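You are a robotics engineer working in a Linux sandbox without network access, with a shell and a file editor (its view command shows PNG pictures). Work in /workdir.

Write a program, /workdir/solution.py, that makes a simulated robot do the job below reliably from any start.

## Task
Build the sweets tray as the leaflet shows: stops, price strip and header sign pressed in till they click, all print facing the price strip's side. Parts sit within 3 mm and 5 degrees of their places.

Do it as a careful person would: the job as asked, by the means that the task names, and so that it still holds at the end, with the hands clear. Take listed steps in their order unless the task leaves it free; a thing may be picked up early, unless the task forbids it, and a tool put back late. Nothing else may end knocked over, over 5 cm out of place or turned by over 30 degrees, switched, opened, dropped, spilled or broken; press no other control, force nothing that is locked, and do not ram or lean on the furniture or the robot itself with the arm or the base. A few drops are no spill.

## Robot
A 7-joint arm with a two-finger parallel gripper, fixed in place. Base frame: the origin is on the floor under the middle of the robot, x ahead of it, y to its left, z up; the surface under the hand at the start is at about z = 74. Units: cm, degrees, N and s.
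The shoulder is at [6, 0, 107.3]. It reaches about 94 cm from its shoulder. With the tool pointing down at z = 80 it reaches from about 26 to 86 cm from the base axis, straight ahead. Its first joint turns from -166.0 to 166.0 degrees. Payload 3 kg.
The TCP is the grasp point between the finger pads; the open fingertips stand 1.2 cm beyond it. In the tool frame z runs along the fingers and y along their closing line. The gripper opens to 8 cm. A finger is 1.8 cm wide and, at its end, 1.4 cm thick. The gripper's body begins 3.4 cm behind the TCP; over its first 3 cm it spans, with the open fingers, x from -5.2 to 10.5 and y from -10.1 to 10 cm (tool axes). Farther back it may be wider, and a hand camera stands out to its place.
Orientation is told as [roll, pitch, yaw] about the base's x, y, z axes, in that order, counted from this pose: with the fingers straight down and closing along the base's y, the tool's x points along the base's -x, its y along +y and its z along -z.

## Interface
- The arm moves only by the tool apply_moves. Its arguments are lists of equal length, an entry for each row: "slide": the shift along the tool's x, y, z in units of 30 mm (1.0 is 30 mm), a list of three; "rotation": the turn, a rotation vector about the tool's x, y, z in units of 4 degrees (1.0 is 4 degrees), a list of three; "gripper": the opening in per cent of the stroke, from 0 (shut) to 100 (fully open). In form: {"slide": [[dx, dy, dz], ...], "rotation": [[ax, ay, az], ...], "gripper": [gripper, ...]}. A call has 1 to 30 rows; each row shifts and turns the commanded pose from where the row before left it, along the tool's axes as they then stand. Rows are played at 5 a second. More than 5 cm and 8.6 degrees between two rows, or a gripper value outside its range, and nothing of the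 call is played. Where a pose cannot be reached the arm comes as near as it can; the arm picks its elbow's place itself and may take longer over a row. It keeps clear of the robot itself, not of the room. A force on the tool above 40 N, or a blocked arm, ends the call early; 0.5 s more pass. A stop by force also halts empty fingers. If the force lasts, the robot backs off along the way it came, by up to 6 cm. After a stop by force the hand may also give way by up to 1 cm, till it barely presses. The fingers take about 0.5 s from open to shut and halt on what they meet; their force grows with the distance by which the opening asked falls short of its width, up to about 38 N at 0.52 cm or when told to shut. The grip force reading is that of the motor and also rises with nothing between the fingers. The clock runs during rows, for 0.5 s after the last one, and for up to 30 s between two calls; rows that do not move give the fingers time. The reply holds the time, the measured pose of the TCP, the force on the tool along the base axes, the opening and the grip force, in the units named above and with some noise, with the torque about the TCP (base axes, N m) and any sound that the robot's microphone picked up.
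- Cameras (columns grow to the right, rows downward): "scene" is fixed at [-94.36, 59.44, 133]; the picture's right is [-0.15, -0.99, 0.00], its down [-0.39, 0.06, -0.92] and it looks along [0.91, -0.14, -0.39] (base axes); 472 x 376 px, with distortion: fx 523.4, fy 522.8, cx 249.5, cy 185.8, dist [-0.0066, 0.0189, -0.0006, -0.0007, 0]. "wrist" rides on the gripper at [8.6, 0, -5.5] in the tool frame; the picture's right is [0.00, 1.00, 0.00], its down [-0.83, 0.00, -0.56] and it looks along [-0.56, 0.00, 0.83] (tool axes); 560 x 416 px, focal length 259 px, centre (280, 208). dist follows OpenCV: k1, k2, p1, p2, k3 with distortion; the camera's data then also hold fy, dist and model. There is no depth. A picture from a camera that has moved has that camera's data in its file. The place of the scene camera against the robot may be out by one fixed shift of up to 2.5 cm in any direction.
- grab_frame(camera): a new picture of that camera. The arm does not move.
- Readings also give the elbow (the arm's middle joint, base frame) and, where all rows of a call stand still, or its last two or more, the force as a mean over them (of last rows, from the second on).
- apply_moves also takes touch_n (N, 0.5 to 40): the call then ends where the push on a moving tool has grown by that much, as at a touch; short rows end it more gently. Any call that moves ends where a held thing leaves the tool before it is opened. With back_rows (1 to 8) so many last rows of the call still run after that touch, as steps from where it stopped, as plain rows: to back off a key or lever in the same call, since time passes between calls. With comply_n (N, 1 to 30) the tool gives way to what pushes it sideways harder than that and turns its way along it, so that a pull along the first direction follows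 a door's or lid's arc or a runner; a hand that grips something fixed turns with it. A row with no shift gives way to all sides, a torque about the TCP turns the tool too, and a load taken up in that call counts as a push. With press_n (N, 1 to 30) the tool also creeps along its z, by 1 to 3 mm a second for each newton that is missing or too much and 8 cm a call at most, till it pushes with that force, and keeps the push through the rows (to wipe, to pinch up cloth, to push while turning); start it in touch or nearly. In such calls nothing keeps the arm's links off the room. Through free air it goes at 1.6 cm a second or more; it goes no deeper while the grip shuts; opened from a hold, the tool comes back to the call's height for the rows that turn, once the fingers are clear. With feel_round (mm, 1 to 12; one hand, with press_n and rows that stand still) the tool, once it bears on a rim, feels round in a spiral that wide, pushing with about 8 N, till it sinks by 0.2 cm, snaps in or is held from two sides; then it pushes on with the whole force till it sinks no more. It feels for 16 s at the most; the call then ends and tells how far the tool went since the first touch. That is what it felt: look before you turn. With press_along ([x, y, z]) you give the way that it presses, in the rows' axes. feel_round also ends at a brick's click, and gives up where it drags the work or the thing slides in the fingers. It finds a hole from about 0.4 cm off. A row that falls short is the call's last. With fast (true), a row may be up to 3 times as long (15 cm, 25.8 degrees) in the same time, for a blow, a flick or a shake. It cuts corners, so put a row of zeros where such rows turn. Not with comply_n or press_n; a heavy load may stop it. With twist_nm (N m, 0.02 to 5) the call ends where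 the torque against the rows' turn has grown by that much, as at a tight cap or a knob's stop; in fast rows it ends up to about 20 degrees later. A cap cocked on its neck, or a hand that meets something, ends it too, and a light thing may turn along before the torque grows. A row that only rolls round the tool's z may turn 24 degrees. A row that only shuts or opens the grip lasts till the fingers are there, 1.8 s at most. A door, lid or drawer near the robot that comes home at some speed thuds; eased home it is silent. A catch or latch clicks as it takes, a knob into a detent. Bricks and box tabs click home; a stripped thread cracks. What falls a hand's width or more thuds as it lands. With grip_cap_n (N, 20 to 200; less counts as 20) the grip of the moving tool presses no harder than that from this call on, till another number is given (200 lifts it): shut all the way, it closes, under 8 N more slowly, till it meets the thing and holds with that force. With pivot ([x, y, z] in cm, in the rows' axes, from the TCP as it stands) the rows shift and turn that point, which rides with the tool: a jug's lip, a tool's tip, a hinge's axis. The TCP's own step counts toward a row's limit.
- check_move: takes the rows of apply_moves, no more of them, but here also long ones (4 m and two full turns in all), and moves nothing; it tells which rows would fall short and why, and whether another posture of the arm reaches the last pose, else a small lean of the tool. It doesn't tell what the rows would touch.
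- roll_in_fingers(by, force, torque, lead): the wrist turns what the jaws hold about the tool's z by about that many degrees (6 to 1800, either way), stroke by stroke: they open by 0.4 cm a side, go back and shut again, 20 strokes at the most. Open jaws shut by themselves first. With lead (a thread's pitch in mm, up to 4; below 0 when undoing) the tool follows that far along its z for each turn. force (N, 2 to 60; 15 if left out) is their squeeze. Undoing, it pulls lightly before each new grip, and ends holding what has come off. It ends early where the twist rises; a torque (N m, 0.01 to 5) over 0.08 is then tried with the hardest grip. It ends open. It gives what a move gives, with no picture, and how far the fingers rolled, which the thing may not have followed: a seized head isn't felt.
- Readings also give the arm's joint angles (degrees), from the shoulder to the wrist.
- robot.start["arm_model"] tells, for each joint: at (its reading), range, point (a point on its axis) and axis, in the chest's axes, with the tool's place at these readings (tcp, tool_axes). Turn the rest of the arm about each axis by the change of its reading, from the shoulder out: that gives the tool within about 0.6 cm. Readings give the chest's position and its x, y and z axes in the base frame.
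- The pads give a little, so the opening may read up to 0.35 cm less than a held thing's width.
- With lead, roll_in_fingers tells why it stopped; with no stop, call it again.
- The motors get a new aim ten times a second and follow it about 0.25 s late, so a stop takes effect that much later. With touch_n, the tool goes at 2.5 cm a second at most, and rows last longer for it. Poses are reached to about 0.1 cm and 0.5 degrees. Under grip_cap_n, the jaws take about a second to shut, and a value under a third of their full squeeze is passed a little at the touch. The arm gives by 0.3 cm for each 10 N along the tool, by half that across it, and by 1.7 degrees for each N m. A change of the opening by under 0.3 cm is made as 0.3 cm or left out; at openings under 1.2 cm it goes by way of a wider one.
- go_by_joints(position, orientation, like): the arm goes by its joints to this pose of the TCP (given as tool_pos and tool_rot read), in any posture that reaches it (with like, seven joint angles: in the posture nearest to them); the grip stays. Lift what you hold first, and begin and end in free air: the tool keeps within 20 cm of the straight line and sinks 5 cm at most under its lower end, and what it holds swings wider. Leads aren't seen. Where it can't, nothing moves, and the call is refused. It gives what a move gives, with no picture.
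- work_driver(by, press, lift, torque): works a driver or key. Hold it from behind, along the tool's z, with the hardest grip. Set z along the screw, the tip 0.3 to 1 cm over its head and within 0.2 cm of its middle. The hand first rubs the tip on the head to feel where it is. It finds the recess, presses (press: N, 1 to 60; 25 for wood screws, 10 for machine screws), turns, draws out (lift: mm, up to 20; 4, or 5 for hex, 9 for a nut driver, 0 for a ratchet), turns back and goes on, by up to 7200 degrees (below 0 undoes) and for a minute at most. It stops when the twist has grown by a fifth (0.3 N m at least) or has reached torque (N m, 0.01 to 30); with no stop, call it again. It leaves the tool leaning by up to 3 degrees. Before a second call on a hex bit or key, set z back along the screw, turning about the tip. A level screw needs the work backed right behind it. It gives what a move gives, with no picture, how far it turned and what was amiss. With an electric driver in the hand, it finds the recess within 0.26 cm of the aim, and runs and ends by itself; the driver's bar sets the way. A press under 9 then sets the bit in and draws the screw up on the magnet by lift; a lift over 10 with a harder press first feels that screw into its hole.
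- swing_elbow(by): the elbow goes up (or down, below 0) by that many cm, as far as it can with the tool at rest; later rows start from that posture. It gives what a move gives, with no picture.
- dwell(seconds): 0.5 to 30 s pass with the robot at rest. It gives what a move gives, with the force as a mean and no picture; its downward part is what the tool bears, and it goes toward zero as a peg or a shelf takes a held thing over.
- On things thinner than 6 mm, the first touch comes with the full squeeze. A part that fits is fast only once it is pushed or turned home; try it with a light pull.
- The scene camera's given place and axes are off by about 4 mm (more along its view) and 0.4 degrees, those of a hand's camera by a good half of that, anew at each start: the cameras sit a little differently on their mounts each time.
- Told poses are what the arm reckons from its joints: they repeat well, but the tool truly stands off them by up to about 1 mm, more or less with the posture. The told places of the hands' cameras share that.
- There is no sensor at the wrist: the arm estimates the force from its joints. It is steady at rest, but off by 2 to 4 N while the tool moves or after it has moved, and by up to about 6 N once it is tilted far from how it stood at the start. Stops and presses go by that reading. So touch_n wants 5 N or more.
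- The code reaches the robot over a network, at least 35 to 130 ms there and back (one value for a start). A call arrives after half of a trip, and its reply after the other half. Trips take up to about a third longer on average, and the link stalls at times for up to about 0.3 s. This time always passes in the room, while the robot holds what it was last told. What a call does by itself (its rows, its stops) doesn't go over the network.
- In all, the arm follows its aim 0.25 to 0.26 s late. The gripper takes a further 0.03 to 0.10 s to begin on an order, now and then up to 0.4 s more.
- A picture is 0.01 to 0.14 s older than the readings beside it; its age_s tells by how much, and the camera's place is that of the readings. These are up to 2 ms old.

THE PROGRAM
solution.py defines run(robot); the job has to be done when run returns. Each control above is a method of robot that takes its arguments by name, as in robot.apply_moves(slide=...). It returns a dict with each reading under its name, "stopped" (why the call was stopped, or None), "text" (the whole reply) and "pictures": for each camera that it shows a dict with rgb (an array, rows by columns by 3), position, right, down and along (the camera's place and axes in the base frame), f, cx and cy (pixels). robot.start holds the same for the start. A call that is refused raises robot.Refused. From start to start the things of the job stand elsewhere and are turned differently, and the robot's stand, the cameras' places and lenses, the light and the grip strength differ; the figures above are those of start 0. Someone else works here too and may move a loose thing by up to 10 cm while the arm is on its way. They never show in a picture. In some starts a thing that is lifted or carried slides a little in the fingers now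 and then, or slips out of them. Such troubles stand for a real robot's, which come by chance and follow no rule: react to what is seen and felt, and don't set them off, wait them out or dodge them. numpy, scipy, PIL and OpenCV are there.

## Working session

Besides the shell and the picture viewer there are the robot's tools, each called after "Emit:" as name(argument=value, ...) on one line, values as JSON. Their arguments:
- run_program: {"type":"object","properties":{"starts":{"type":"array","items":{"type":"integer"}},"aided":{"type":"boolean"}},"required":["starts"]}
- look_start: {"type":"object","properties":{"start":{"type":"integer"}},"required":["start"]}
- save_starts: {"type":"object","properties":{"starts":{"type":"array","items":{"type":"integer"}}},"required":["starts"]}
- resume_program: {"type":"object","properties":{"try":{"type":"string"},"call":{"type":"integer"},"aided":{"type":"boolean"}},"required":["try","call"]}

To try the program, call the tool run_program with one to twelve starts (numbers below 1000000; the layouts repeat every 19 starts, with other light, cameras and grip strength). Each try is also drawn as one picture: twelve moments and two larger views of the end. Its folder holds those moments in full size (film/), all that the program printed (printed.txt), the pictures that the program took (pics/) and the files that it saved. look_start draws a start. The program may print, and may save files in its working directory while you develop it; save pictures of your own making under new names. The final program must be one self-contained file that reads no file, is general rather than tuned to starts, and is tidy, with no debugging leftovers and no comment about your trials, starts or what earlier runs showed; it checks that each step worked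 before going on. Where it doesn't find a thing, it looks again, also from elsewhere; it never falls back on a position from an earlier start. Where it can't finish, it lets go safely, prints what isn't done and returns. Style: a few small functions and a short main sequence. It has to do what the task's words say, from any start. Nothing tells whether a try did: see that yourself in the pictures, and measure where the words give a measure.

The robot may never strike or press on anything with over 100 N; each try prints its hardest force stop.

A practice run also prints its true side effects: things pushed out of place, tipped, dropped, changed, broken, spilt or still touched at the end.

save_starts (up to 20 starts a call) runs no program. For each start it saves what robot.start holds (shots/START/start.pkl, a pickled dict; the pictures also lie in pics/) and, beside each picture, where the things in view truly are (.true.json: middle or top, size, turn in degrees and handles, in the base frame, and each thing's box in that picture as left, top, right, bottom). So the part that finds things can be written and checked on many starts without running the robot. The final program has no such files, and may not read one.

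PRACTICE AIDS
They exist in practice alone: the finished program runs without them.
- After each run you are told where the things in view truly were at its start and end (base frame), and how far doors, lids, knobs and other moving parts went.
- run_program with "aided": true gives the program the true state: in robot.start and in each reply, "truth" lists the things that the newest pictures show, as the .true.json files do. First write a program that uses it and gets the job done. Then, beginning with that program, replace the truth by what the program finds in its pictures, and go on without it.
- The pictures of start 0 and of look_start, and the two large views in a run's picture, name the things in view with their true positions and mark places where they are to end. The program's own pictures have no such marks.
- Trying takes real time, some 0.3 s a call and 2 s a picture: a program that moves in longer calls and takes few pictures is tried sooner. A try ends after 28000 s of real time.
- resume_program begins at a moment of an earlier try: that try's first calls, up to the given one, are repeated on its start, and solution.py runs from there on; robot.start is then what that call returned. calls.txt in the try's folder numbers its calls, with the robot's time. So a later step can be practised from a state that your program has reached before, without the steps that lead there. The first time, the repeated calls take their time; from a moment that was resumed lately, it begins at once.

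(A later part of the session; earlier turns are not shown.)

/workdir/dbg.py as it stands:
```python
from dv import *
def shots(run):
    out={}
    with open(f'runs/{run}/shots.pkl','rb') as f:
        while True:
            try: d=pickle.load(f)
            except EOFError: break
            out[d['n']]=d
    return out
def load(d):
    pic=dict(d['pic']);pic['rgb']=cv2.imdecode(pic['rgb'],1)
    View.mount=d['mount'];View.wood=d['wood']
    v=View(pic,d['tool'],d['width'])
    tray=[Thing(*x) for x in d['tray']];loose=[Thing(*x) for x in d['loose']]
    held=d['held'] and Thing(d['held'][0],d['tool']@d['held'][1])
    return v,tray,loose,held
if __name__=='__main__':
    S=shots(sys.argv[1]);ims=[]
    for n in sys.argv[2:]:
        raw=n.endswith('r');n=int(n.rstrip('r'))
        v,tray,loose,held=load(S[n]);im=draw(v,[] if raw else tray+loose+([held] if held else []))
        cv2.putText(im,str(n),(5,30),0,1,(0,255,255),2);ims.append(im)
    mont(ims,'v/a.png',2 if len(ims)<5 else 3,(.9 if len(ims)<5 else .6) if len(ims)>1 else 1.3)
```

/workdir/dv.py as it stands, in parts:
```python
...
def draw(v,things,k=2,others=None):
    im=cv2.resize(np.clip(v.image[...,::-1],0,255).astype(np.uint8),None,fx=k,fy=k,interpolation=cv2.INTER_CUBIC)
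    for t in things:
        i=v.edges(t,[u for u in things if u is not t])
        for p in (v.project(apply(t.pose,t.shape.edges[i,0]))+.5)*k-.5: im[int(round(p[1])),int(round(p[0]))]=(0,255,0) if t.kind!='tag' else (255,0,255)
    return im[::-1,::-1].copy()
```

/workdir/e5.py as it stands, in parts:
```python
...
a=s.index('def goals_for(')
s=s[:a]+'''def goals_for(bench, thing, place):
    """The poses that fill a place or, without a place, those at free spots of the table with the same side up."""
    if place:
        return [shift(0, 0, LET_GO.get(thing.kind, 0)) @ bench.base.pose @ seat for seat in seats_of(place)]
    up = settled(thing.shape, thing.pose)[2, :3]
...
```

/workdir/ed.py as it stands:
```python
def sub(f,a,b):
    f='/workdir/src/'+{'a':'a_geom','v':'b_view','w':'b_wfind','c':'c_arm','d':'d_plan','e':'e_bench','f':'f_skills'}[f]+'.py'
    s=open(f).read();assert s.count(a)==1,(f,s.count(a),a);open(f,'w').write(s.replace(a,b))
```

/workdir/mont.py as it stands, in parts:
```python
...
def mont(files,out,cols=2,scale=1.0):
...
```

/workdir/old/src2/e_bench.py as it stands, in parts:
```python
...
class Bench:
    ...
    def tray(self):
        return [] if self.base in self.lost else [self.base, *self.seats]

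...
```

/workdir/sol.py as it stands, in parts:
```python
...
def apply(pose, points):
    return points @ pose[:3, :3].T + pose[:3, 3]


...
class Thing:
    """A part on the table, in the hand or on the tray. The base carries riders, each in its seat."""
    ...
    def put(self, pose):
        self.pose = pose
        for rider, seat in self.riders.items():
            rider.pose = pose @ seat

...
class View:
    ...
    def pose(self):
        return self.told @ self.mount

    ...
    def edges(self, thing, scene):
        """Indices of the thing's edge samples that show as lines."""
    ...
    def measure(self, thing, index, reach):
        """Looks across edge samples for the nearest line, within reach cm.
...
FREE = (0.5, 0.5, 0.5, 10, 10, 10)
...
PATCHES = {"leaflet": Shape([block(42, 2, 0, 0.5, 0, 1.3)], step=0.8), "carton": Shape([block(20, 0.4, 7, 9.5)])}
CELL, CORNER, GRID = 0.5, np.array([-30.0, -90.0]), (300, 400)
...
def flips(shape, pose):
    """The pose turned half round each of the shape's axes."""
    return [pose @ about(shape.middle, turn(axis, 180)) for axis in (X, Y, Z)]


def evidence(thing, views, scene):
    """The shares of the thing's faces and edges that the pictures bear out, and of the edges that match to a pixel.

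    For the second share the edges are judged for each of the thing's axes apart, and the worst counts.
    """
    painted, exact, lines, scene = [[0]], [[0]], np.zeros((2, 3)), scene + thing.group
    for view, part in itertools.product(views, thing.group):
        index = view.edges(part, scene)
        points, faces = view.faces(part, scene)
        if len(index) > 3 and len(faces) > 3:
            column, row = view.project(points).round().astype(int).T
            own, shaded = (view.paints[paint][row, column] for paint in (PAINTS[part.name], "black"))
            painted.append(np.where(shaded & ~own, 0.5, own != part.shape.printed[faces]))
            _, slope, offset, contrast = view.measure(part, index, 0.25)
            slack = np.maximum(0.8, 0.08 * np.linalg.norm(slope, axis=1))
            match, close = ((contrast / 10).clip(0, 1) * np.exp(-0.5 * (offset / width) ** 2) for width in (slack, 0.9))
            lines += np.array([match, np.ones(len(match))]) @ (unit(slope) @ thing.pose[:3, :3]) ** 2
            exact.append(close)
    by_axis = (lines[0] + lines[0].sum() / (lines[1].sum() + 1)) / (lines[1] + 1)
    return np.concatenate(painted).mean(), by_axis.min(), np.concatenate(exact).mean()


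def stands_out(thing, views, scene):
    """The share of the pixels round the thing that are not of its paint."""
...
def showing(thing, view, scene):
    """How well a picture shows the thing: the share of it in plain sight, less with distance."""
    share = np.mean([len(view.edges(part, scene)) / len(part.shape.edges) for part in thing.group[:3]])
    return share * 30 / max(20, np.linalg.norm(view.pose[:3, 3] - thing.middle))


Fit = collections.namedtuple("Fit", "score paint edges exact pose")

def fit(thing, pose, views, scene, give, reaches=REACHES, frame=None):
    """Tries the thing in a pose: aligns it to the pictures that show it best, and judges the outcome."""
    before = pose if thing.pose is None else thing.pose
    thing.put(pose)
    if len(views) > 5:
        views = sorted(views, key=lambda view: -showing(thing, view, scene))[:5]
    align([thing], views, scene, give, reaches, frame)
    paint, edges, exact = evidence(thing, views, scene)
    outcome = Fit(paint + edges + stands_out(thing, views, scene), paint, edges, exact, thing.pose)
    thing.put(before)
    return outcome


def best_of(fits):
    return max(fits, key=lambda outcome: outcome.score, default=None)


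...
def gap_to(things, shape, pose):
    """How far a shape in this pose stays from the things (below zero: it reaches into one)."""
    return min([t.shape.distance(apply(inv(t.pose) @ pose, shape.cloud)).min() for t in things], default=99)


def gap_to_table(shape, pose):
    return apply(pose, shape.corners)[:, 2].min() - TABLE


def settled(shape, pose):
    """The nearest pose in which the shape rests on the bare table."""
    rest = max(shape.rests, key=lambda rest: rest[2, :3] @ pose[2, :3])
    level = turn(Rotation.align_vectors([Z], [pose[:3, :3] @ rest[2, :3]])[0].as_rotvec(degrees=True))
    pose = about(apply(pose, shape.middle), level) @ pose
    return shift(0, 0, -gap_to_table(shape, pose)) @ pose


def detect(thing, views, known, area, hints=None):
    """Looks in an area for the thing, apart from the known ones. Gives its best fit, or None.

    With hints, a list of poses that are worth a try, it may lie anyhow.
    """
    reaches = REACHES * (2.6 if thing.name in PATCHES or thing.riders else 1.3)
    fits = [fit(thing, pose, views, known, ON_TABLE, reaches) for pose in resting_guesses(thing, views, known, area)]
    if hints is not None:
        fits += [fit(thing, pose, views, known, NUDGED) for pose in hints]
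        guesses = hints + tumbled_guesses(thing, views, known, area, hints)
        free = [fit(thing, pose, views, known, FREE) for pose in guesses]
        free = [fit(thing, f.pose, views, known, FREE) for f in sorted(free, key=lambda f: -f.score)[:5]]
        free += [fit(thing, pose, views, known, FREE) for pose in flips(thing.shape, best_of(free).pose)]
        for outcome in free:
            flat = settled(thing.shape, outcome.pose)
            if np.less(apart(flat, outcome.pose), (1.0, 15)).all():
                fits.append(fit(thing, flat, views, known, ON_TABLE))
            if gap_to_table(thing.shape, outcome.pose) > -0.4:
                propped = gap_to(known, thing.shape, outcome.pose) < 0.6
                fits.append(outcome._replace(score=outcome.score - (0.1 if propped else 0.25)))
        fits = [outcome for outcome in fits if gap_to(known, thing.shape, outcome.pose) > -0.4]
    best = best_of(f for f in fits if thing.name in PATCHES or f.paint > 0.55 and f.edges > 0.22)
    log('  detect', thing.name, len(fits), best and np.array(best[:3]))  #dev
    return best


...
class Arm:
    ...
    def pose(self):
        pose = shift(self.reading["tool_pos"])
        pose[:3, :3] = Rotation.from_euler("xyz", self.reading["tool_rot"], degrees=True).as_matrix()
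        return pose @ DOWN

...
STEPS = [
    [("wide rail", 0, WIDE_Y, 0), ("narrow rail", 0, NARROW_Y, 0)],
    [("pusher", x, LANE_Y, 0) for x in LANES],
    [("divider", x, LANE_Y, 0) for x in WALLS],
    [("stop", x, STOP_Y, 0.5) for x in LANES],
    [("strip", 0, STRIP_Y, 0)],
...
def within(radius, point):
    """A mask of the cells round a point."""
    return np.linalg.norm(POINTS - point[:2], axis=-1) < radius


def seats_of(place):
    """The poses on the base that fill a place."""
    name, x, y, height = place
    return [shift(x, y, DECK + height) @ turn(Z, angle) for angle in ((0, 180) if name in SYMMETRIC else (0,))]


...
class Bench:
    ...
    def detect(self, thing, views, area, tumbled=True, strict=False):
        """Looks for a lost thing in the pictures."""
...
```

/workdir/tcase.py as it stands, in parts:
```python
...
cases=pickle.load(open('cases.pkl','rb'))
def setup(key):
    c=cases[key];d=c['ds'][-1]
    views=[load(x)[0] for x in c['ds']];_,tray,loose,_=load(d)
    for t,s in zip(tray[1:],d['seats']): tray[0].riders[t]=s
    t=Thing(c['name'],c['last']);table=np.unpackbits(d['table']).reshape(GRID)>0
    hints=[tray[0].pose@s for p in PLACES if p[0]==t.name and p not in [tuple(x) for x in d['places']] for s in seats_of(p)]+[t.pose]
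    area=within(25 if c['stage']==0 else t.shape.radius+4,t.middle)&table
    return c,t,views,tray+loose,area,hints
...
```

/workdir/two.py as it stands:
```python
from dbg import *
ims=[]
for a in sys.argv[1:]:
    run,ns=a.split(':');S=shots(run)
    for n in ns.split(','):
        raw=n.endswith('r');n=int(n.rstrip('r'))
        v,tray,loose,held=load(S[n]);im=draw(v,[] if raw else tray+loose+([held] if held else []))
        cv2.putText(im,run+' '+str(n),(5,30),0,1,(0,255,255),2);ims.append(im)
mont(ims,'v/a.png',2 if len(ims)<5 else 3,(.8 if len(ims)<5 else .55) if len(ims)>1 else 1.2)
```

```bash
cd /workdir && export OMP_NUM_THREADS=1 OPENBLAS_NUM_THREADS=1; cat dv.py | head -30; cat hooks.py; python mkcases.py 033 034; cat > t30.py <<'E'
from dbg import *
import sol
S=shots('034_start3082')
views=[load(S[n])[0] for n in range(108,112)];_,tray,loose,_=load(S[111]);known=tray+loose
seat=tray[0].pose@seats_of(STEPS[4][0])[0]
t=Thing('strip',seat)
def matched(t,pose):
    t.put(pose);tot=0;n=0
    for v in views:
        i=v.edges(t,known+[t]);_,sl,off,c=v.measure(t,i,.25);m=(c/10).clip(0,1)*np.exp(-.5*(off/.9)**2);tot+=m.sum();n+=len(m)
    return round(tot),n
for p in [seat]+flips(t.shape,seat):
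    f=fit(t,p,views,known,FREE);f=fit(t,f.pose,views,known,FREE)
    print(np.array(f[:4]),apply(f.pose,t.shape.middle),f.pose[2,:3],matched(t,f.pose))
E
python t30.py
```

```text
import pickle,glob,time,sys
from mont import mont
src=''.join(open(f'/workdir/src/{n}').read() for n in sorted(__import__('os').listdir('/workdir/src')) if n.endswith('.py'))
src+=open('/workdir/hooks.py').read()
if open('/workdir/sol.py').read()!=src:
    import os;open(f'/tmp/sol{os.getpid()}','w').write(src);os.system(f'cp /tmp/sol{os.getpid()} /workdir/sol.tmp{os.getpid()}; mv /workdir/sol.tmp{os.getpid()} /workdir/sol.py')
from sol import *
import sol
TN={'display tray base':'base','narrow notched rail':'narrow rail','wide notched rail':'wide rail','lane divider':'divider','spring pusher':'pusher','price tag':'tag','front stop':'stop','price strip':'strip','header sign':'header'}
def tpose(t):
    k=TN[t['name']];x,y,z=t['centre']
    if k=='stop' and z<75:
        P=turn(Z,t['yaw'])@turn(X,97);c=apply(P,SHAPES[k].middle);return shift(x-c[0],y-c[1],74.73)@P
    return shift(x,y,74)@turn(Z,t['yaw'])
def survey(path):
    st,out=pickle.load(open(path+'/survey.pkl','rb'));tr=[]
    for o in out:
        for t in o['truth']:
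            if t['name'] in TN and not any(u['name']==t['name'] and np.allclose(u['centre'],t['centre'],atol=1) for u in tr): tr.append(t)
    return st,[View(o['pictures']['wrist'],o['pose'],8.0) for o in out],[Thing(TN[t['name']],tpose(t)) for t in tr]
def draw(v,things,k=2,others=None):
    im=cv2.resize(np.clip(v.image[...,::-1],0,255).astype(np.uint8),None,fx=k,fy=k,interpolation=cv2.INTER_CUBIC)
    for t in things:
        i=v.edges(t,[u for u in things if u is not t])
        for p in (v.project(apply(t.pose,t.shape.edges[i,0]))+.5)*k-.5: im[int(round(p[1])),int(round(p[0]))]=(0,255,0) if t.kind!='tag' else (255,0,255)
    return im[::-1,::-1].copy()

import pickle, time, traceback
np.set_printoptions(precision=2, suppress=True, linewidth=200)
DEV = dict(n=0, bench=None, shots=[], truth=[], calls=0)
TN = {'display tray base': 'base', 'narrow notched rail': 'narrow rail', 'wide notched rail': 'wide rail', 'lane divider': 'divider', 'spring pusher': 'pusher', 'price tag': 'tag', 'front stop': 'stop', 'price strip': 'strip', 'header sign': 'header'}
def log(*a):
    b = DEV['bench']
    print(f"[{b.arm.reading['t'] if b else 0:5.0f} p{DEV['n']}]", *[[x[:200] for x in v if not x.startswith('chest')] if isinstance(v, list) and v and isinstance(v[0], str) else v for v in a])
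def offset(a, b, frame):
    d = inv(frame) @ b @ inv(a) @ frame
    return np.r_[d[:3, 3], rotvec(d)]
def told(t):
    return np.r_[t.middle, np.degrees(np.arctan2(t.pose[1, 0], t.pose[0, 0])), t.pose[2, :3]].round(1)
def keep(bench, reply, view):
    DEV['bench'] = bench; DEV['n'] += 1; DEV['truth'] = reply.get('truth', [])
    pic = dict(reply['pictures']['wrist'])
    pic['rgb'] = cv2.imencode('.png', pic['rgb'])[1]
    st = lambda ts: [(t.name, t.pose) for t in ts]
    with open('shots.pkl', 'ab') as f:
        pickle.dump(dict(n=DEV['n'], pic=pic, tool=bench.arm.pose, width=bench.arm.width, mount=View.mount, wood=View.wood, tray=st(bench.base.group * (bench.base not in bench.lost)), loose=st(bench.loose), lost=st(bench.lost),
                     held=bench.held and (bench.held.name, bench.hold), truth=DEV['truth'], t=bench.arm.reading['t'], seats=list(bench.base.riders.values()), places=[t.seated for t in bench.base.riders], first=bench.first_hold, table=np.packbits(bench.table) if bench.table is not None else None), f)
def wrong(t, pose=None):
    pose = t.pose if pose is None else pose
    m = apply(pose, t.shape.middle)
    c = [u for u in DEV['truth'] if TN.get(u['name']) == t.kind and 'centre' in u]
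    if not c: return ''
    u = min(c, key=lambda u: np.linalg.norm(m - u['centre']))
    return f"err {(m - u['centre']).round(1) + 0.} tilt {np.degrees(np.arccos(pose[2, 2].clip(-1, 1))):.0f}/{u['tilt']}"
def note(t, f, show, wanted):
    d = apart(t.pose, f.pose)
    with open('track.txt', 'a') as o:
        print(DEV['n'], t.name.replace(' ', '_'), int(wanted), f'{show:.2f} {f.paint:.2f} {f.edges:.2f} {d[0]:.2f} {d[1]:.1f}', wrong(t, f.pose), file=o)
    if f.paint + f.edges < 1.1 or f.edges < .4 or d[0] > .3:
        log('  see', t.name, f'show {show:.2f} paint {f.paint:.2f} edges {f.edges:.2f} moved {d[0]:.2f} {d[1]:.1f}', wanted, wrong(t, f.pose))
_run = run
def run(robot):
    t = time.time()
    try:
        _run(robot)
    finally:
        log('real time', round(time.time() - t), 'cpu', round(time.process_time()))
        for _ in range(30): print(' ' * 99)
158
[2.77 0.92 0.84 0.8 ] [55.17 30.58 77.39] [-0.05  0.04  1.  ] (975, 1212)
[2.39 0.9  0.52 0.54] [55.13 30.59 77.17] [-0.02 -0.05 -1.  ] (442, 811)
[2.37 0.88 0.53 0.54] [55.12 30.59 77.12] [ 0.02  0.05 -1.  ] (435, 812)
[2.8  0.93 0.87 0.84] [55.18 30.58 77.41] [ 0.05 -0.03  1.  ] (1014, 1212)
```

```bash
cd /workdir && export OMP_NUM_THREADS=1 OPENBLAS_NUM_THREADS=1; cat >> t30.py <<'E'
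hints=[tray[0].pose@s for s in seats_of(STEPS[4][0])]+[seat]
table=np.unpackbits(S[111]['table']).reshape(GRID)>0
ofit=sol.fit
def spy(th,pose,vs,sc,give,*a):
    f=ofit(th,pose,vs,sc,give,*a)
    if f.score>2.55: print(give[0],give[3],np.array(f[:4]),apply(f.pose,t.shape.middle),f.pose[2,:3],matched(t,f.pose),round(gap_to(known,t.shape,f.pose),2))
    return f
sol.fit=spy
t.put(seat)
b=sol.detect(t,views,known,within(17,t.middle)&table,hints)
t.put(b.pose)
mont([draw(v,[t]) for v in views],'v/a.png',2,.8)
E
python t30.py
```

```text
[2.77 0.92 0.84 0.8 ] [55.17 30.58 77.39] [-0.05  0.04  1.  ] (975, 1212)
[2.39 0.9  0.52 0.54] [55.13 30.59 77.17] [-0.02 -0.05 -1.  ] (442, 811)
[2.37 0.88 0.53 0.54] [55.12 30.59 77.12] [ 0.02  0.05 -1.  ] (435, 812)
[2.8  0.93 0.87 0.84] [55.18 30.58 77.41] [ 0.05 -0.03  1.  ] (1014, 1212)
0.5 10 [2.8  0.93 0.88 0.84] [55.19 30.57 77.42] [ 0.05 -0.02  1.  ] (1019, 1212) -0.04
0.5 10 [2.8  0.92 0.88 0.84] [55.19 30.57 77.42] [-0.05  0.02  1.  ] (1020, 1212) -0.04
0.5 10 [2.8  0.93 0.88 0.84] [55.19 30.57 77.42] [ 0.05 -0.02  1.  ] (1019, 1212) -0.04
0.5 10 [2.8  0.92 0.88 0.84] [55.19 30.57 77.42] [-0.05  0.02  1.  ] (1019, 1212) -0.04
0.5 10 [2.8  0.93 0.87 0.84] [55.18 30.58 77.41] [ 0.05 -0.03  1.  ] (1014, 1212) -0.06
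0.5 10 [2.77 0.92 0.84 0.8 ] [55.17 30.58 77.39] [-0.05  0.04  1.  ] (975, 1212) -0.07
0.5 10 [2.77 0.92 0.84 0.8 ] [55.17 30.58 77.39] [-0.05  0.04  1.  ] (975, 1212) -0.07
0.5 10 [2.79 0.91 0.88 0.85] [55.19 30.58 77.41] [ 0.05  0.03 -1.  ] (681, 803) -0.05
0.5 10 [2.81 0.93 0.88 0.85] [55.18 30.58 77.41] [-0.05 -0.03 -1.  ] (680, 803) -0.05
0.5 10 [2.8  0.92 0.88 0.84] [55.19 30.57 77.42] [-0.05  0.02  1.  ] (1020, 1212) -0.04
[    0 p0]   detect strip 11 [2.71 0.93 0.88]
```

View /workdir/v/a.png

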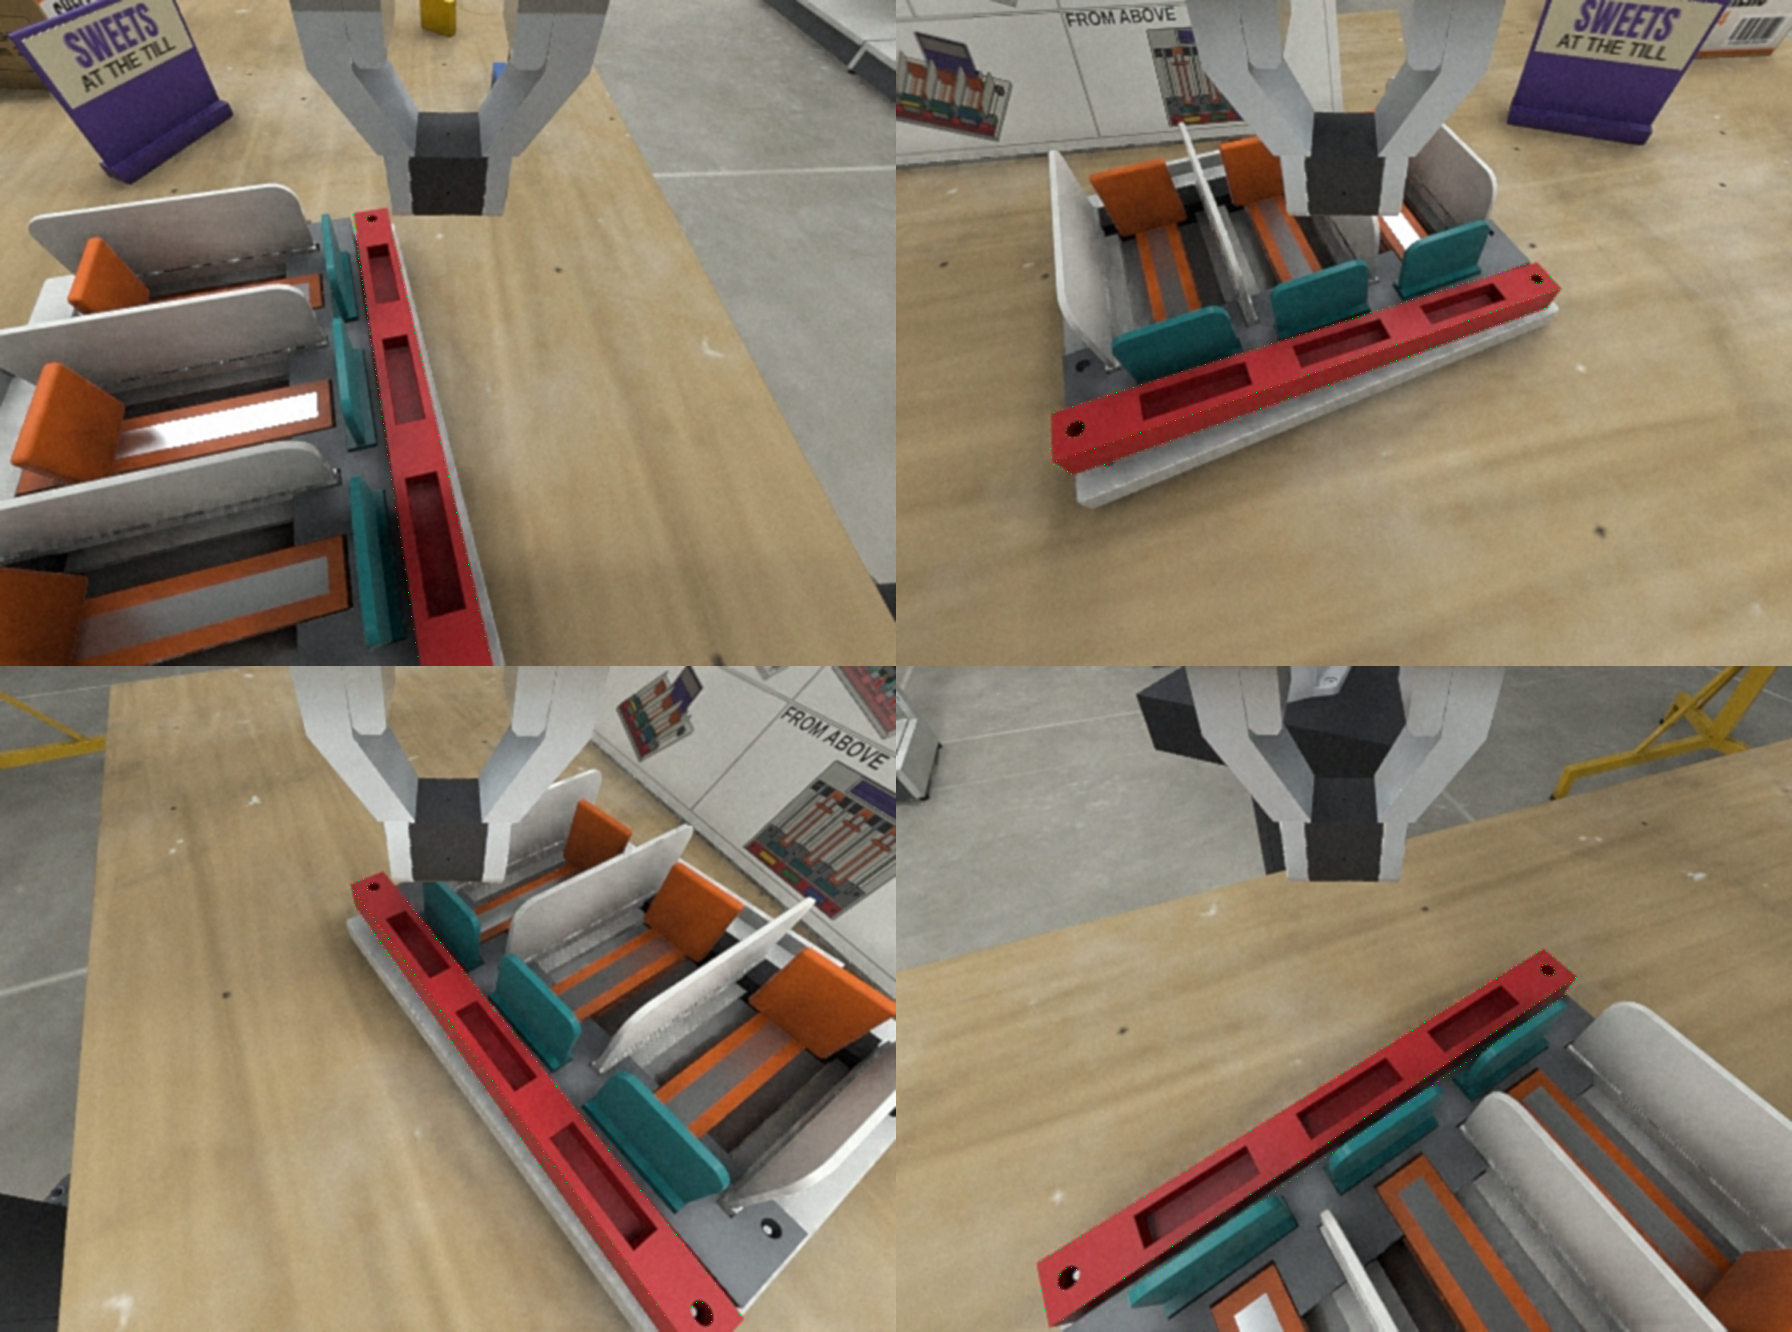

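```bash
cd /workdir && export OMP_NUM_THREADS=1 OPENBLAS_NUM_THREADS=1; python - <<'E'
from ed import sub
sub('w','''    """The shares of the thing's faces and edges that the pictures bear out, and of the edges that match to a pixel.

    For the second share the edges are judged for each of the thing's axes apart, and the worst counts.
    """''','''    """The shares of the thing's faces and edges that the pictures bear out; the share and count of exact edges.

    For the second share the edges are judged for each of the thing's axes apart, and the worst counts.
    """''')
sub('w','''    return np.concatenate(painted).mean(), by_axis.min(), np.concatenate(exact).mean()
''','''    return np.concatenate(painted).mean(), by_axis.min(), np.concatenate(exact).mean(), np.concatenate(exact).sum()
''')
sub('w','"score paint edges exact pose"','"score paint edges exact lines pose"')
sub('w','''    paint, edges, exact = evidence(thing, views, scene)
    outcome = Fit(paint + edges + stands_out(thing, views, scene), paint, edges, exact, thing.pose)
''','''    paint, edges, *exact = evidence(thing, views, scene)
    outcome = Fit(paint + edges + stands_out(thing, views, scene), paint, edges, *exact, thing.pose)
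''')
sub('w','''def settled(shape, pose):''','''def can_lie(shape, pose, known):
    """Whether a part can be in this pose: not inside a known thing, and not up on the leaflet like its pictures."""
    printed = gap_to_table(shape, pose) > 0.4 and gap_to([t for t in known if t.name == "leaflet"], shape, pose) < 1.5
    return gap_to(known, shape, pose) > -0.4 and not printed


def settled(shape, pose):''')
sub('w','''        fits = [outcome for outcome in fits if gap_to(known, thing.shape, outcome.pose) > -0.4]
''','''        # A plain side fits wherever a slotted one does, so the pose that accounts for more lines goes first.
        fits = [f._replace(score=f.score + np.log1p(f.lines) / 4) for f in fits if can_lie(thing.shape, f.pose, known)]
''')
E
python t30.py | tail -1; (python tcase.py tray; python tcase.py table) 2>&1 | tail -30
```

```text
[    0 p0]   detect strip 11 [4.43 0.93 0.88]
031_4001:57 s0 divider [3.64 0.89 0.36] err 3.1 tilt 44/18 6s BAD
023_1914:131 s0 header [3.35 0.82 0.37]  6s BAD
023_1914:135 s1 header [2.88 0.59 0.24]  5s BAD
032_1934:27 s0 narrow rail [3.62 0.82 0.42] err 2.4 tilt 9/3 4s BAD
032_1934:91 s0 divider [3.31 0.74 0.28] err 23.7 tilt 0/99 6s BAD
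032_1934:95 s1 divider [3.33 0.74 0.31] err 10.1 tilt 0/99 6s BAD
032_4004:123 s0 stop [3.31 0.58 0.47] err 4.0 tilt 0/90 6s BAD
7 bad of 94
023_1901:97 s0 stop [3.52 0.78 0.43] err 0.5 tilt 0/180 4s BAD
032_4004:47 s0 divider [3.77 0.92 0.42] err 0.3 tilt 99/99 7s BAD
034_3074:108 s0 green tag None  4s BAD
034_3074:112 s1 green tag None  4s BAD
4 bad of 64
```

```bash
cd /workdir; export OMP_NUM_THREADS=1 OPENBLAS_NUM_THREADS=1; diff -r src old/src_034 | head -40; rm -rf /tmp/new_src; cp -r src /tmp/new_src; cp old/src_034/*.py src/; (timeout 280 python tcase.py tray -v > /tmp/old_tray.txt; timeout 250 python tcase.py table -v > /tmp/old_table.txt); cp /tmp/new_src/*.py src/; grep -h "BAD\|bad" /tmp/old_tray.txt /tmp/old_table.txt
```

```text
diff -r src/b_wfind.py old/src_034/b_wfind.py
254c254
<     """The shares of the thing's faces and edges that the pictures bear out; the share and count of exact edges.
---
>     """The shares of the thing's faces and edges that the pictures bear out, and of the edges that match to a pixel.
272c272
<     return np.concatenate(painted).mean(), by_axis.min(), np.concatenate(exact).mean(), np.concatenate(exact).sum()
---
>     return np.concatenate(painted).mean(), by_axis.min(), np.concatenate(exact).mean()
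291c291
< Fit = collections.namedtuple("Fit", "score paint edges exact lines pose")
---
> Fit = collections.namedtuple("Fit", "score paint edges exact pose")
301,302c301,302
<     paint, edges, *exact = evidence(thing, views, scene)
<     outcome = Fit(paint + edges + stands_out(thing, views, scene), paint, edges, *exact, thing.pose)
---
>     paint, edges, exact = evidence(thing, views, scene)
>     outcome = Fit(paint + edges + stands_out(thing, views, scene), paint, edges, exact, thing.pose)
324,329d323
< def can_lie(shape, pose, known):
<     """Whether a part can be in this pose: not inside a known thing, and not up on the leaflet like its pictures."""
<     printed = gap_to_table(shape, pose) > 0.4 and gap_to([t for t in known if t.name == "leaflet"], shape, pose) < 1.5
<     return gap_to(known, shape, pose) > -0.4 and not printed
< 
< 
358,359c352
<         # A plain side fits wherever a slotted one does, so the pose that accounts for more lines goes first.
<         fits = [f._replace(score=f.score + np.log1p(f.lines) / 4) for f in fits if can_lie(thing.shape, f.pose, known)]
---
>         fits = [outcome for outcome in fits if gap_to(known, thing.shape, outcome.pose) > -0.4]
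023_1901:97 s0 stop [2.13 0.78 0.43] err 0.5 tilt 0/180 5s BAD
032_4004:47 s0 divider [2.31 0.92 0.42] err 0.3 tilt 99/99 7s BAD
034_3074:108 s0 green tag None  5s BAD
034_3074:112 s1 green tag [2.15 0.67 0.61] err 100.2 tilt 114/90 5s BAD
4 bad of 64
```

```bash
cd /workdir; export OMP_NUM_THREADS=1 OPENBLAS_NUM_THREADS=1; diff -r src /tmp/new_src && echo "src is the new version"; grep -c can_lie src/b_wfind.py; wc -l /tmp/old_tray.txt /tmp/old_table.txt; ps aux | grep tcase | head -5
```

```text
src is the new version
2
   0 /tmp/old_tray.txt
  65 /tmp/old_table.txt
  65 total
agent    12786  0.0  0.0   4320  2604 ?        S    08:29   0:00 grep tcase
```

```bash
cd /workdir && export OMP_NUM_THREADS=1 OPENBLAS_NUM_THREADS=1; mkdir -p /tmp/base && cd /tmp/base && cat /workdir/old/src_034/*.py /workdir/hooks.py > sol.py && sed -n '/^from sol import/,$p' /workdir/dv.py | sed '1i import pickle,glob,time,sys\nfrom mont import mont' > dv.py && cp /workdir/{dbg,tcase,mont}.py . && ln -sf /workdir/cases.pkl . && timeout 560 python tcase.py tray -v > /tmp/old_tray.txt; grep "BAD\|bad" /tmp/old_tray.txt
```

```text
031_4001:57 s0 divider [2.13 0.89 0.36] err 3.1 tilt 44/18 8s BAD
032_1934:27 s0 narrow rail [1.97 0.8  0.45] err 2.4 tilt 7/3 5s BAD
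032_1934:91 s0 divider [2.03 0.97 0.44] err 0.6 tilt 78/99 8s BAD
032_1934:95 s1 divider [2.04 0.9  0.4 ] err 0.7 tilt 90/99 7s BAD
032_4004:123 s0 stop [1.92 0.58 0.47] err 4.0 tilt 0/90 6s BAD
5 bad of 94
```

```bash
cd /workdir && export OMP_NUM_THREADS=1 OPENBLAS_NUM_THREADS=1; grep "023_1914:13\|032_1934:9" /tmp/old_tray.txt; python two.py 023_start1914:132,133,134,135 ; grep -n "p13[0-9]" runs/023_start1914/printed.txt | cut -c1-200 | head -30
```

```text
023_1914:131 s0 header [2.7  0.93 0.88]  7s
023_1914:135 s1 header [2.77 0.93 0.86]  7s
032_1934:91 s0 divider [2.03 0.97 0.44] err 0.6 tilt 78/99 8s BAD
032_1934:95 s1 divider [2.04 0.9  0.4 ] err 0.7 tilt 90/99 7s BAD
283:[ 1015 p130] travel [ 44.  65. 102.  -0.   0. 170.] top 28.0 end 0.0
284:[ 1022 p130]   twist 40.6 [21.1, 21.7, 26.5, 99.4, -10.6, 61.4, -163.4]
285:[ 1022 p131]   detect header 7 [2.7  0.93 0.89]
286:[ 1022 p131]   found header [ 56.9  49.1  79.6 -51.   -0.1  -0.9   0.4] None 
287:[ 1022 p131] LOST header
288:[ 1022 p131] travel [ 44.  69.  93.  -0.   0. 170.] top 28.0 end 0.0
289:[ 1032 p132] travel [44. 69. 93. -0.  0. 80.] top 18.6 end 0.0
290:[ 1035 p133] travel [44. 69. 93. -0.  0.  0.] top 18.6 end 0.0
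291:[ 1040 p134] travel [ 44.  69.  93.  -0.   0. -80.] top 18.6 end 0.0
292:[ 1044 p135]   detect header 9 [2.77 0.93 0.86]
293:[ 1044 p135]   found header [ 56.9  49.1  79.6 -51.1  -0.1  -0.9   0.4] None 
294:[ 1044 p135] LOST header
295:[ 1044 p135] TROUBLE  []
297:[ 1044 p135] travel [ 44.  69. 102.  -0.   0. -80.] top 28.0 end 0.0
298:[ 1060 p136] travel [ 44.  69. 102.  -0.   0.   0.] top 28.0 end 0.0
299:[ 1064 p137] travel [ 44.  69. 102.  -0.   0.  80.] top 28.0 end 0.0
300:[ 1067 p138] travel [ 44.  69. 102.  -0.   0. 170.] top 28.0 end 0.0
301:[ 1073 p138]   twist 26.7 [22.4, 29.4, 26.7, 88.3, -14.0, 65.4, -162.0]
302:[ 1073 p139]   detect header 7 [2.77 0.93 0.84]
303:[ 1073 p139]   found header [ 56.9  49.1  79.6 -51.1  -0.1  -0.9   0.4] None 
304:[ 1073 p139] LOST header
305:[ 1073 p139] travel [ 44.  69.  93.  -0.   0. 170.] top 28.0 end 0.0
```

View /workdir/v/a.png

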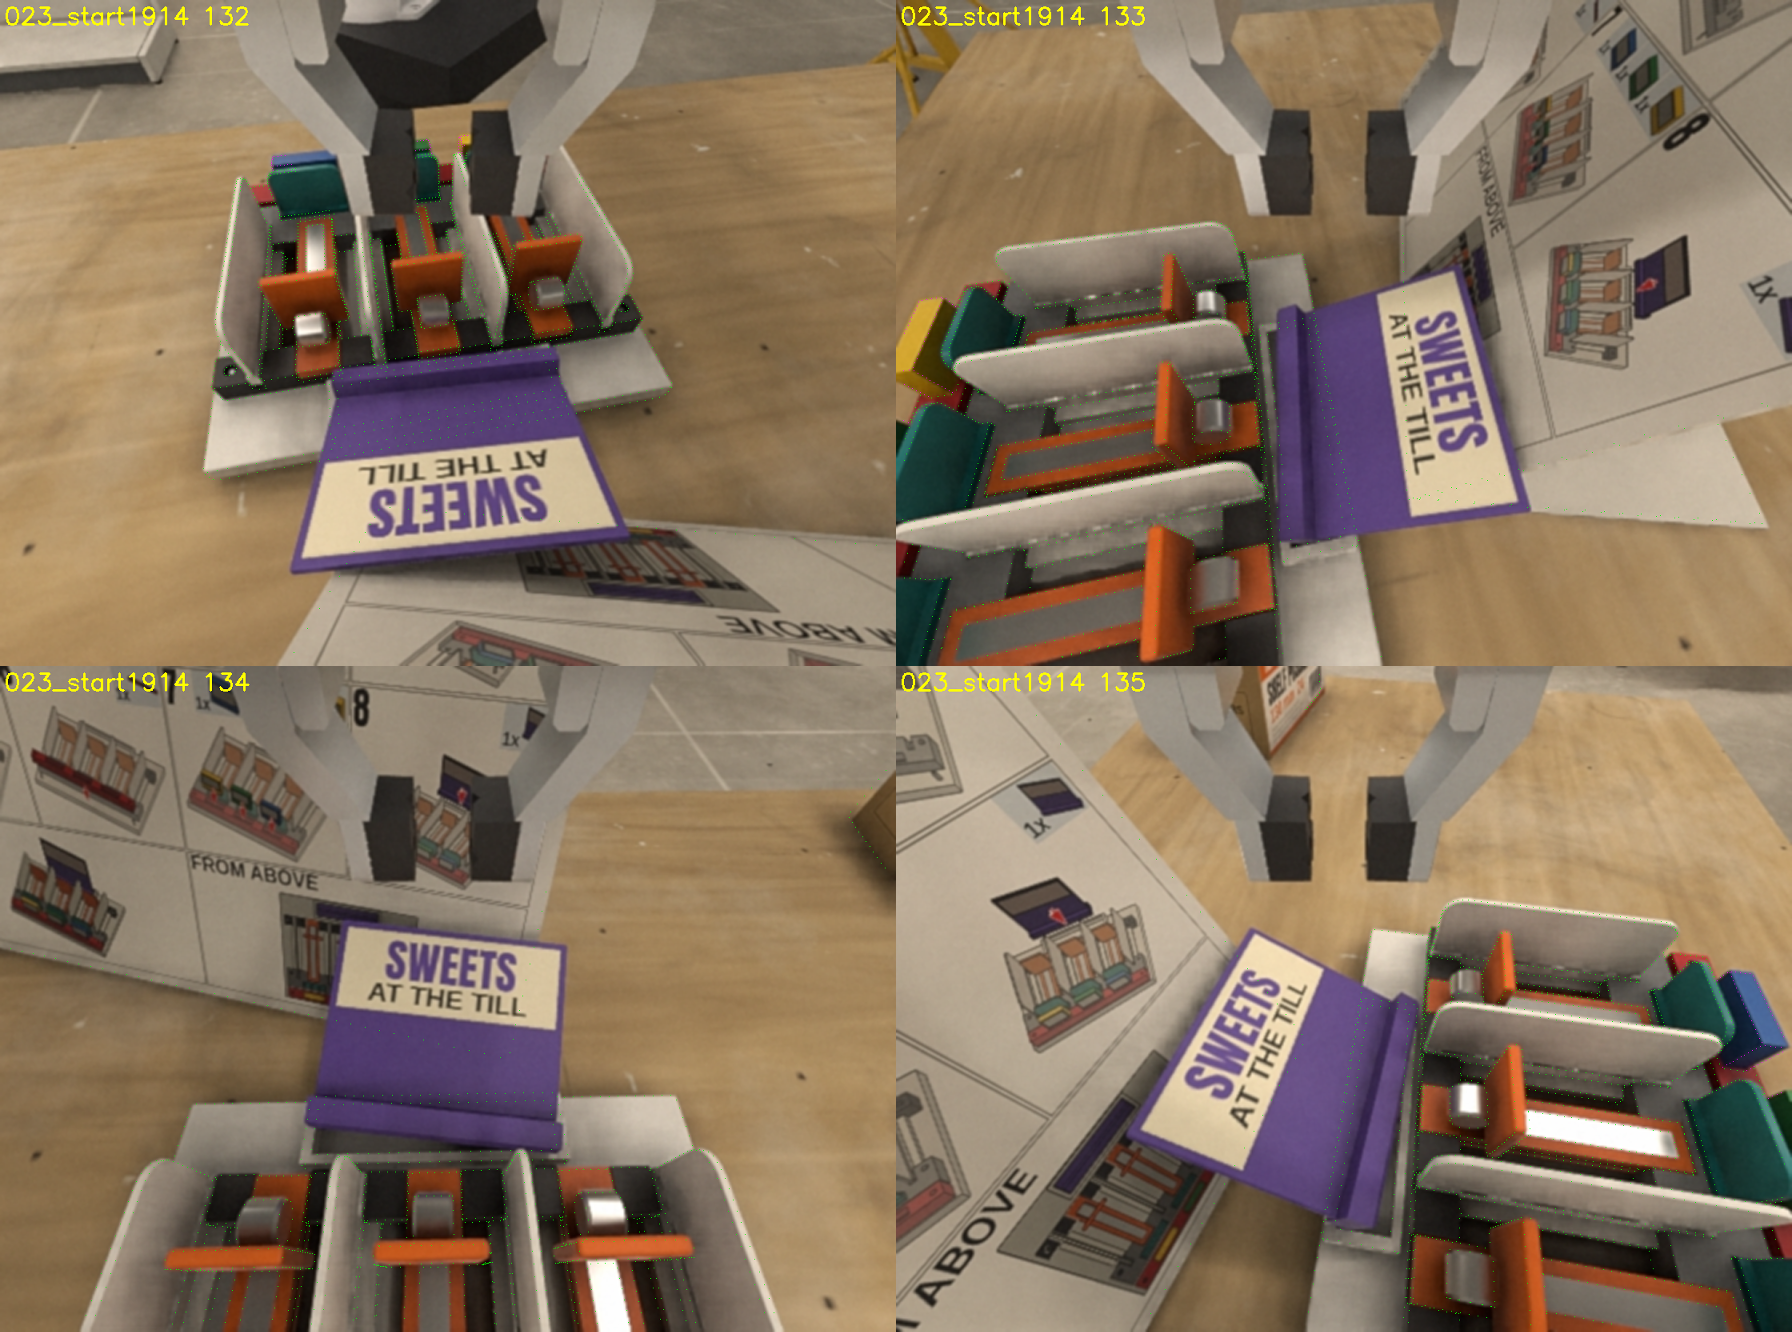

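```bash
cd /workdir && export OMP_NUM_THREADS=1 OPENBLAS_NUM_THREADS=1; python - <<'E'
from ed import sub
sub('w','''    """Whether a part can be in this pose: not inside a known thing, and not up on the leaflet like its pictures."""
    printed = gap_to_table(shape, pose) > 0.4 and gap_to([t for t in known if t.name == "leaflet"], shape, pose) < 1.5
    return gap_to(known, shape, pose) > -0.4 and not printed
''','''    """Whether a part can be in this pose: not inside a known thing, and not up on the leaflet like its pictures."""
    beside = {thing.name for thing in known if gap_to([thing], shape, pose) < 1.5}
    return gap_to(known, shape, pose) > -0.4 and (beside != {"leaflet"} or gap_to_table(shape, pose) < 0.4)


def right_side_up(shape, best, fits):
    """Of the fits at the best one's place, the one that shows most lines: a plain side fits wherever slots do."""
    alike = [f for f in fits if np.linalg.norm(apply(f.pose - best.pose, shape.middle)) < 0.4]
    return max(alike, key=lambda outcome: outcome.score + np.log1p(outcome.lines) / 4)
''')
sub('w','''        # A plain side fits wherever a slotted one does, so the pose that accounts for more lines goes first.
        fits = [f._replace(score=f.score + np.log1p(f.lines) / 4) for f in fits if can_lie(thing.shape, f.pose, known)]
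    best = best_of(f for f in fits if thing.name in PATCHES or f.paint > 0.55 and f.edges > 0.22)
''','''        fits = [outcome for outcome in fits if can_lie(thing.shape, outcome.pose, known)]
    fits = [f for f in fits if thing.name in PATCHES or f.paint > 0.55 and f.edges > 0.22]
    best = best_of(fits)
    if best and hints is not None:
        best = right_side_up(thing.shape, best, fits)
''')
E
python t30.py | tail -1; timeout 560 python tcase.py tray -v > /tmp/new_tray.txt; grep "BAD\|bad" /tmp/new_tray.txt; grep -h "strip\|rail" /tmp/old_tray.txt /tmp/new_tray.txt | sort | cut -c1-100
```

```text
[    0 p0]   detect strip 11 [2.7  0.93 0.88]
031_4001:57 s0 divider [2.13 0.89 0.36] err 3.1 tilt 44/18 7s BAD
032_1934:27 s0 narrow rail [1.97 0.82 0.42] err 2.4 tilt 9/3 5s BAD
032_1934:91 s0 divider [2.03 0.97 0.44] err 0.6 tilt 78/99 7s BAD
032_1934:95 s1 divider [2.01 0.93 0.42] err 0.6 tilt 82/99 7s BAD
032_4004:123 s0 stop [1.92 0.58 0.47] err 4.0 tilt 0/90 6s BAD
5 bad of 94
023_1911:113 s0 strip [2.83 0.9  0.93]  6s
023_1911:113 s0 strip [2.83 0.9  0.93]  6s
023_1911:117 s1 strip [2.88 0.94 0.94]  6s
023_1911:117 s1 strip [2.88 0.94 0.94]  6s
023_1911:123 s0 strip [2.72 0.88 0.84]  6s
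023_1911:123 s0 strip [2.72 0.88 0.84]  6s
023_1911:127 s1 strip [2.82 0.91 0.91]  6s
023_1911:127 s1 strip [2.82 0.92 0.9 ]  7s
031_1934:32 s0 wide rail [2.24 0.96 0.63] err 0.2 tilt 21/21 6s
031_1934:32 s0 wide rail [2.24 0.96 0.63] err 0.2 tilt 21/21 6s
031_1934:36 s1 wide rail [2.25 0.96 0.59] err 0.2 tilt 21/21 6s
031_1934:36 s1 wide rail [2.26 0.95 0.59] err 0.3 tilt 158/21 6s
031_4005:27 s0 narrow rail [2.7  0.95 0.85] err 0.2 tilt 90/90 6s
031_4005:27 s0 narrow rail [2.7  0.95 0.85] err 0.2 tilt 90/90 6s
031_4007:22 s0 wide rail [2.82 0.95 0.86] err 0.0 tilt 0/0 5s
031_4007:22 s0 wide rail [2.82 0.95 0.86] err 0.0 tilt 0/0 5s
031_4007:26 s1 wide rail [2.82 0.95 0.87] err 0.1 tilt 0/0 6s
031_4007:26 s1 wide rail [2.82 0.95 0.87] err 0.1 tilt 0/0 6s
032_1934:27 s0 narrow rail [1.97 0.8  0.45] err 2.4 tilt 7/3 5s BAD
032_1934:27 s0 narrow rail [1.97 0.82 0.42] err 2.4 tilt 9/3 5s BAD
032_1934:31 s1 narrow rail [2.21 0.84 0.47] err 0.2 tilt 5/3 6s
032_1934:31 s1 narrow rail [2.21 0.84 0.47] err 0.2 tilt 5/3 6s
032_4001:134 s0 strip [2.73 0.9  0.83]  7s
032_4001:134 s0 strip [2.73 0.9  0.83]  7s
032_4001:138 s1 strip [2.81 0.9  0.91]  7s
032_4001:138 s1 strip [2.81 0.9  0.91]  8s
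032_4003:181 s0 strip [2.79 0.93 0.86]  7s
032_4003:181 s0 strip [2.79 0.93 0.86]  7s
032_4003:185 s1 strip [2.84 0.93 0.91]  7s
032_4003:185 s1 strip [2.84 0.93 0.91]  7s
032_4003:22 s0 wide rail [2.68 0.97 0.83] err 0.1 tilt 27/27 7s
032_4003:22 s0 wide rail [2.68 0.97 0.83] err 0.1 tilt 27/27 7s
032_4003:26 s1 wide rail [2.74 0.96 0.83] err 0.1 tilt 27/27 7s
032_4003:26 s1 wide rail [2.74 0.96 0.83] err 0.1 tilt 27/27 7s
032_4005:22 s0 wide rail [2.9  0.98 0.92] err 0.2 tilt 0/0 5s
032_4005:22 s0 wide rail [2.9  0.98 0.92] err 0.2 tilt 0/0 5s
032_4005:26 s1 wide rail [2.88 0.96 0.91] err 0.2 tilt 0/0 6s
032_4005:26 s1 wide rail [2.88 0.96 0.91] err 0.2 tilt 0/0 6s
032_4008:37 s0 narrow rail [2.8  0.96 0.84] err 0.0 tilt 0/0 6s
032_4008:37 s0 narrow rail [2.8  0.96 0.84] err 0.0 tilt 0/0 6s
032_4008:41 s1 narrow rail [2.81 0.96 0.86] err 0.0 tilt 0/0 6s
032_4008:41 s1 narrow rail [2.81 0.96 0.86] err 0.0 tilt 0/0 7s
032_4009:36 s0 narrow rail [2.63 0.94 0.81] err 0.1 tilt 1/0 5s
032_4009:36 s0 narrow rail [2.63 0.94 0.81] err 0.1 tilt 1/0 6s
032_4009:40 s1 narrow rail [2.73 0.95 0.81] err 0.0 tilt 1/0 6s
032_4009:40 s1 narrow rail [2.73 0.95 0.81] err 0.0 tilt 1/0 6s
032_4010:151 s0 strip [2.72 0.9  0.81]  7s
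032_4010:151 s0 strip [2.72 0.9  0.81]  7s
032_4010:155 s1 strip [2.82 0.89 0.93]  7s
032_4010:155 s1 strip [2.82 0.89 0.93]  8s
034_3000:102 s1 strip [2.85 0.94 0.91]  5s
034_3000:102 s1 strip [2.85 0.94 0.91]  6s
034_3000:98 s0 strip [2.8  0.93 0.87]  5s
034_3000:98 s0 strip [2.8  0.93 0.87]  6s
```

```bash
cd /workdir && export OMP_NUM_THREADS=1 OPENBLAS_NUM_THREADS=1; grep "031_1934:36" /tmp/new_tray.txt; cat > t31.py <<'E'
from tcase import *
from multiprocessing import Pool
keys=[k for k in cases if cases[k]['name']=='strip' and cases[k]['stage']==1]
out=Pool(2).map(test,keys,1)
ims=[]
for k,(s,p) in zip(keys,out):
    c,t,views,known,_,_=setup(k);t.put(p);print(s,p[2,:3])
    v=max(views,key=lambda v:showing(t,v,known));im=draw(v,[t]);cv2.putText(im,s[:12]+str(p[2,:3].round(1)),(5,30),0,1,(0,255,255),2);ims.append(im)
mont(ims,'v/a.png',3,.55)
E
python t31.py; cat >> t30.py <<'E'
print(b.pose[2,:3])
E
python t30.py | tail -1; python t31.py >/dev/null
```

```text
031_1934:36 s1 wide rail [2.25 0.96 0.59] err 0.2 tilt 21/21 6s
023_1911:117 s1 strip [2.88 0.94 0.94]  6s [0. 0. 1.]
023_1911:127 s1 strip [2.82 0.91 0.91]  7s [ 0.  1. -0.]
032_4001:138 s1 strip [2.81 0.9  0.91]  7s [-0. -0. -1.]
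032_4003:185 s1 strip [2.84 0.93 0.91]  6s [ 0. -0.  1.]
032_4010:155 s1 strip [2.82 0.89 0.93]  7s [ 0.  0. -1.]
034_3000:102 s1 strip [2.85 0.94 0.91]  6s [ 0. -0.  1.]
[ 0.05 -0.02  1.  ]
```

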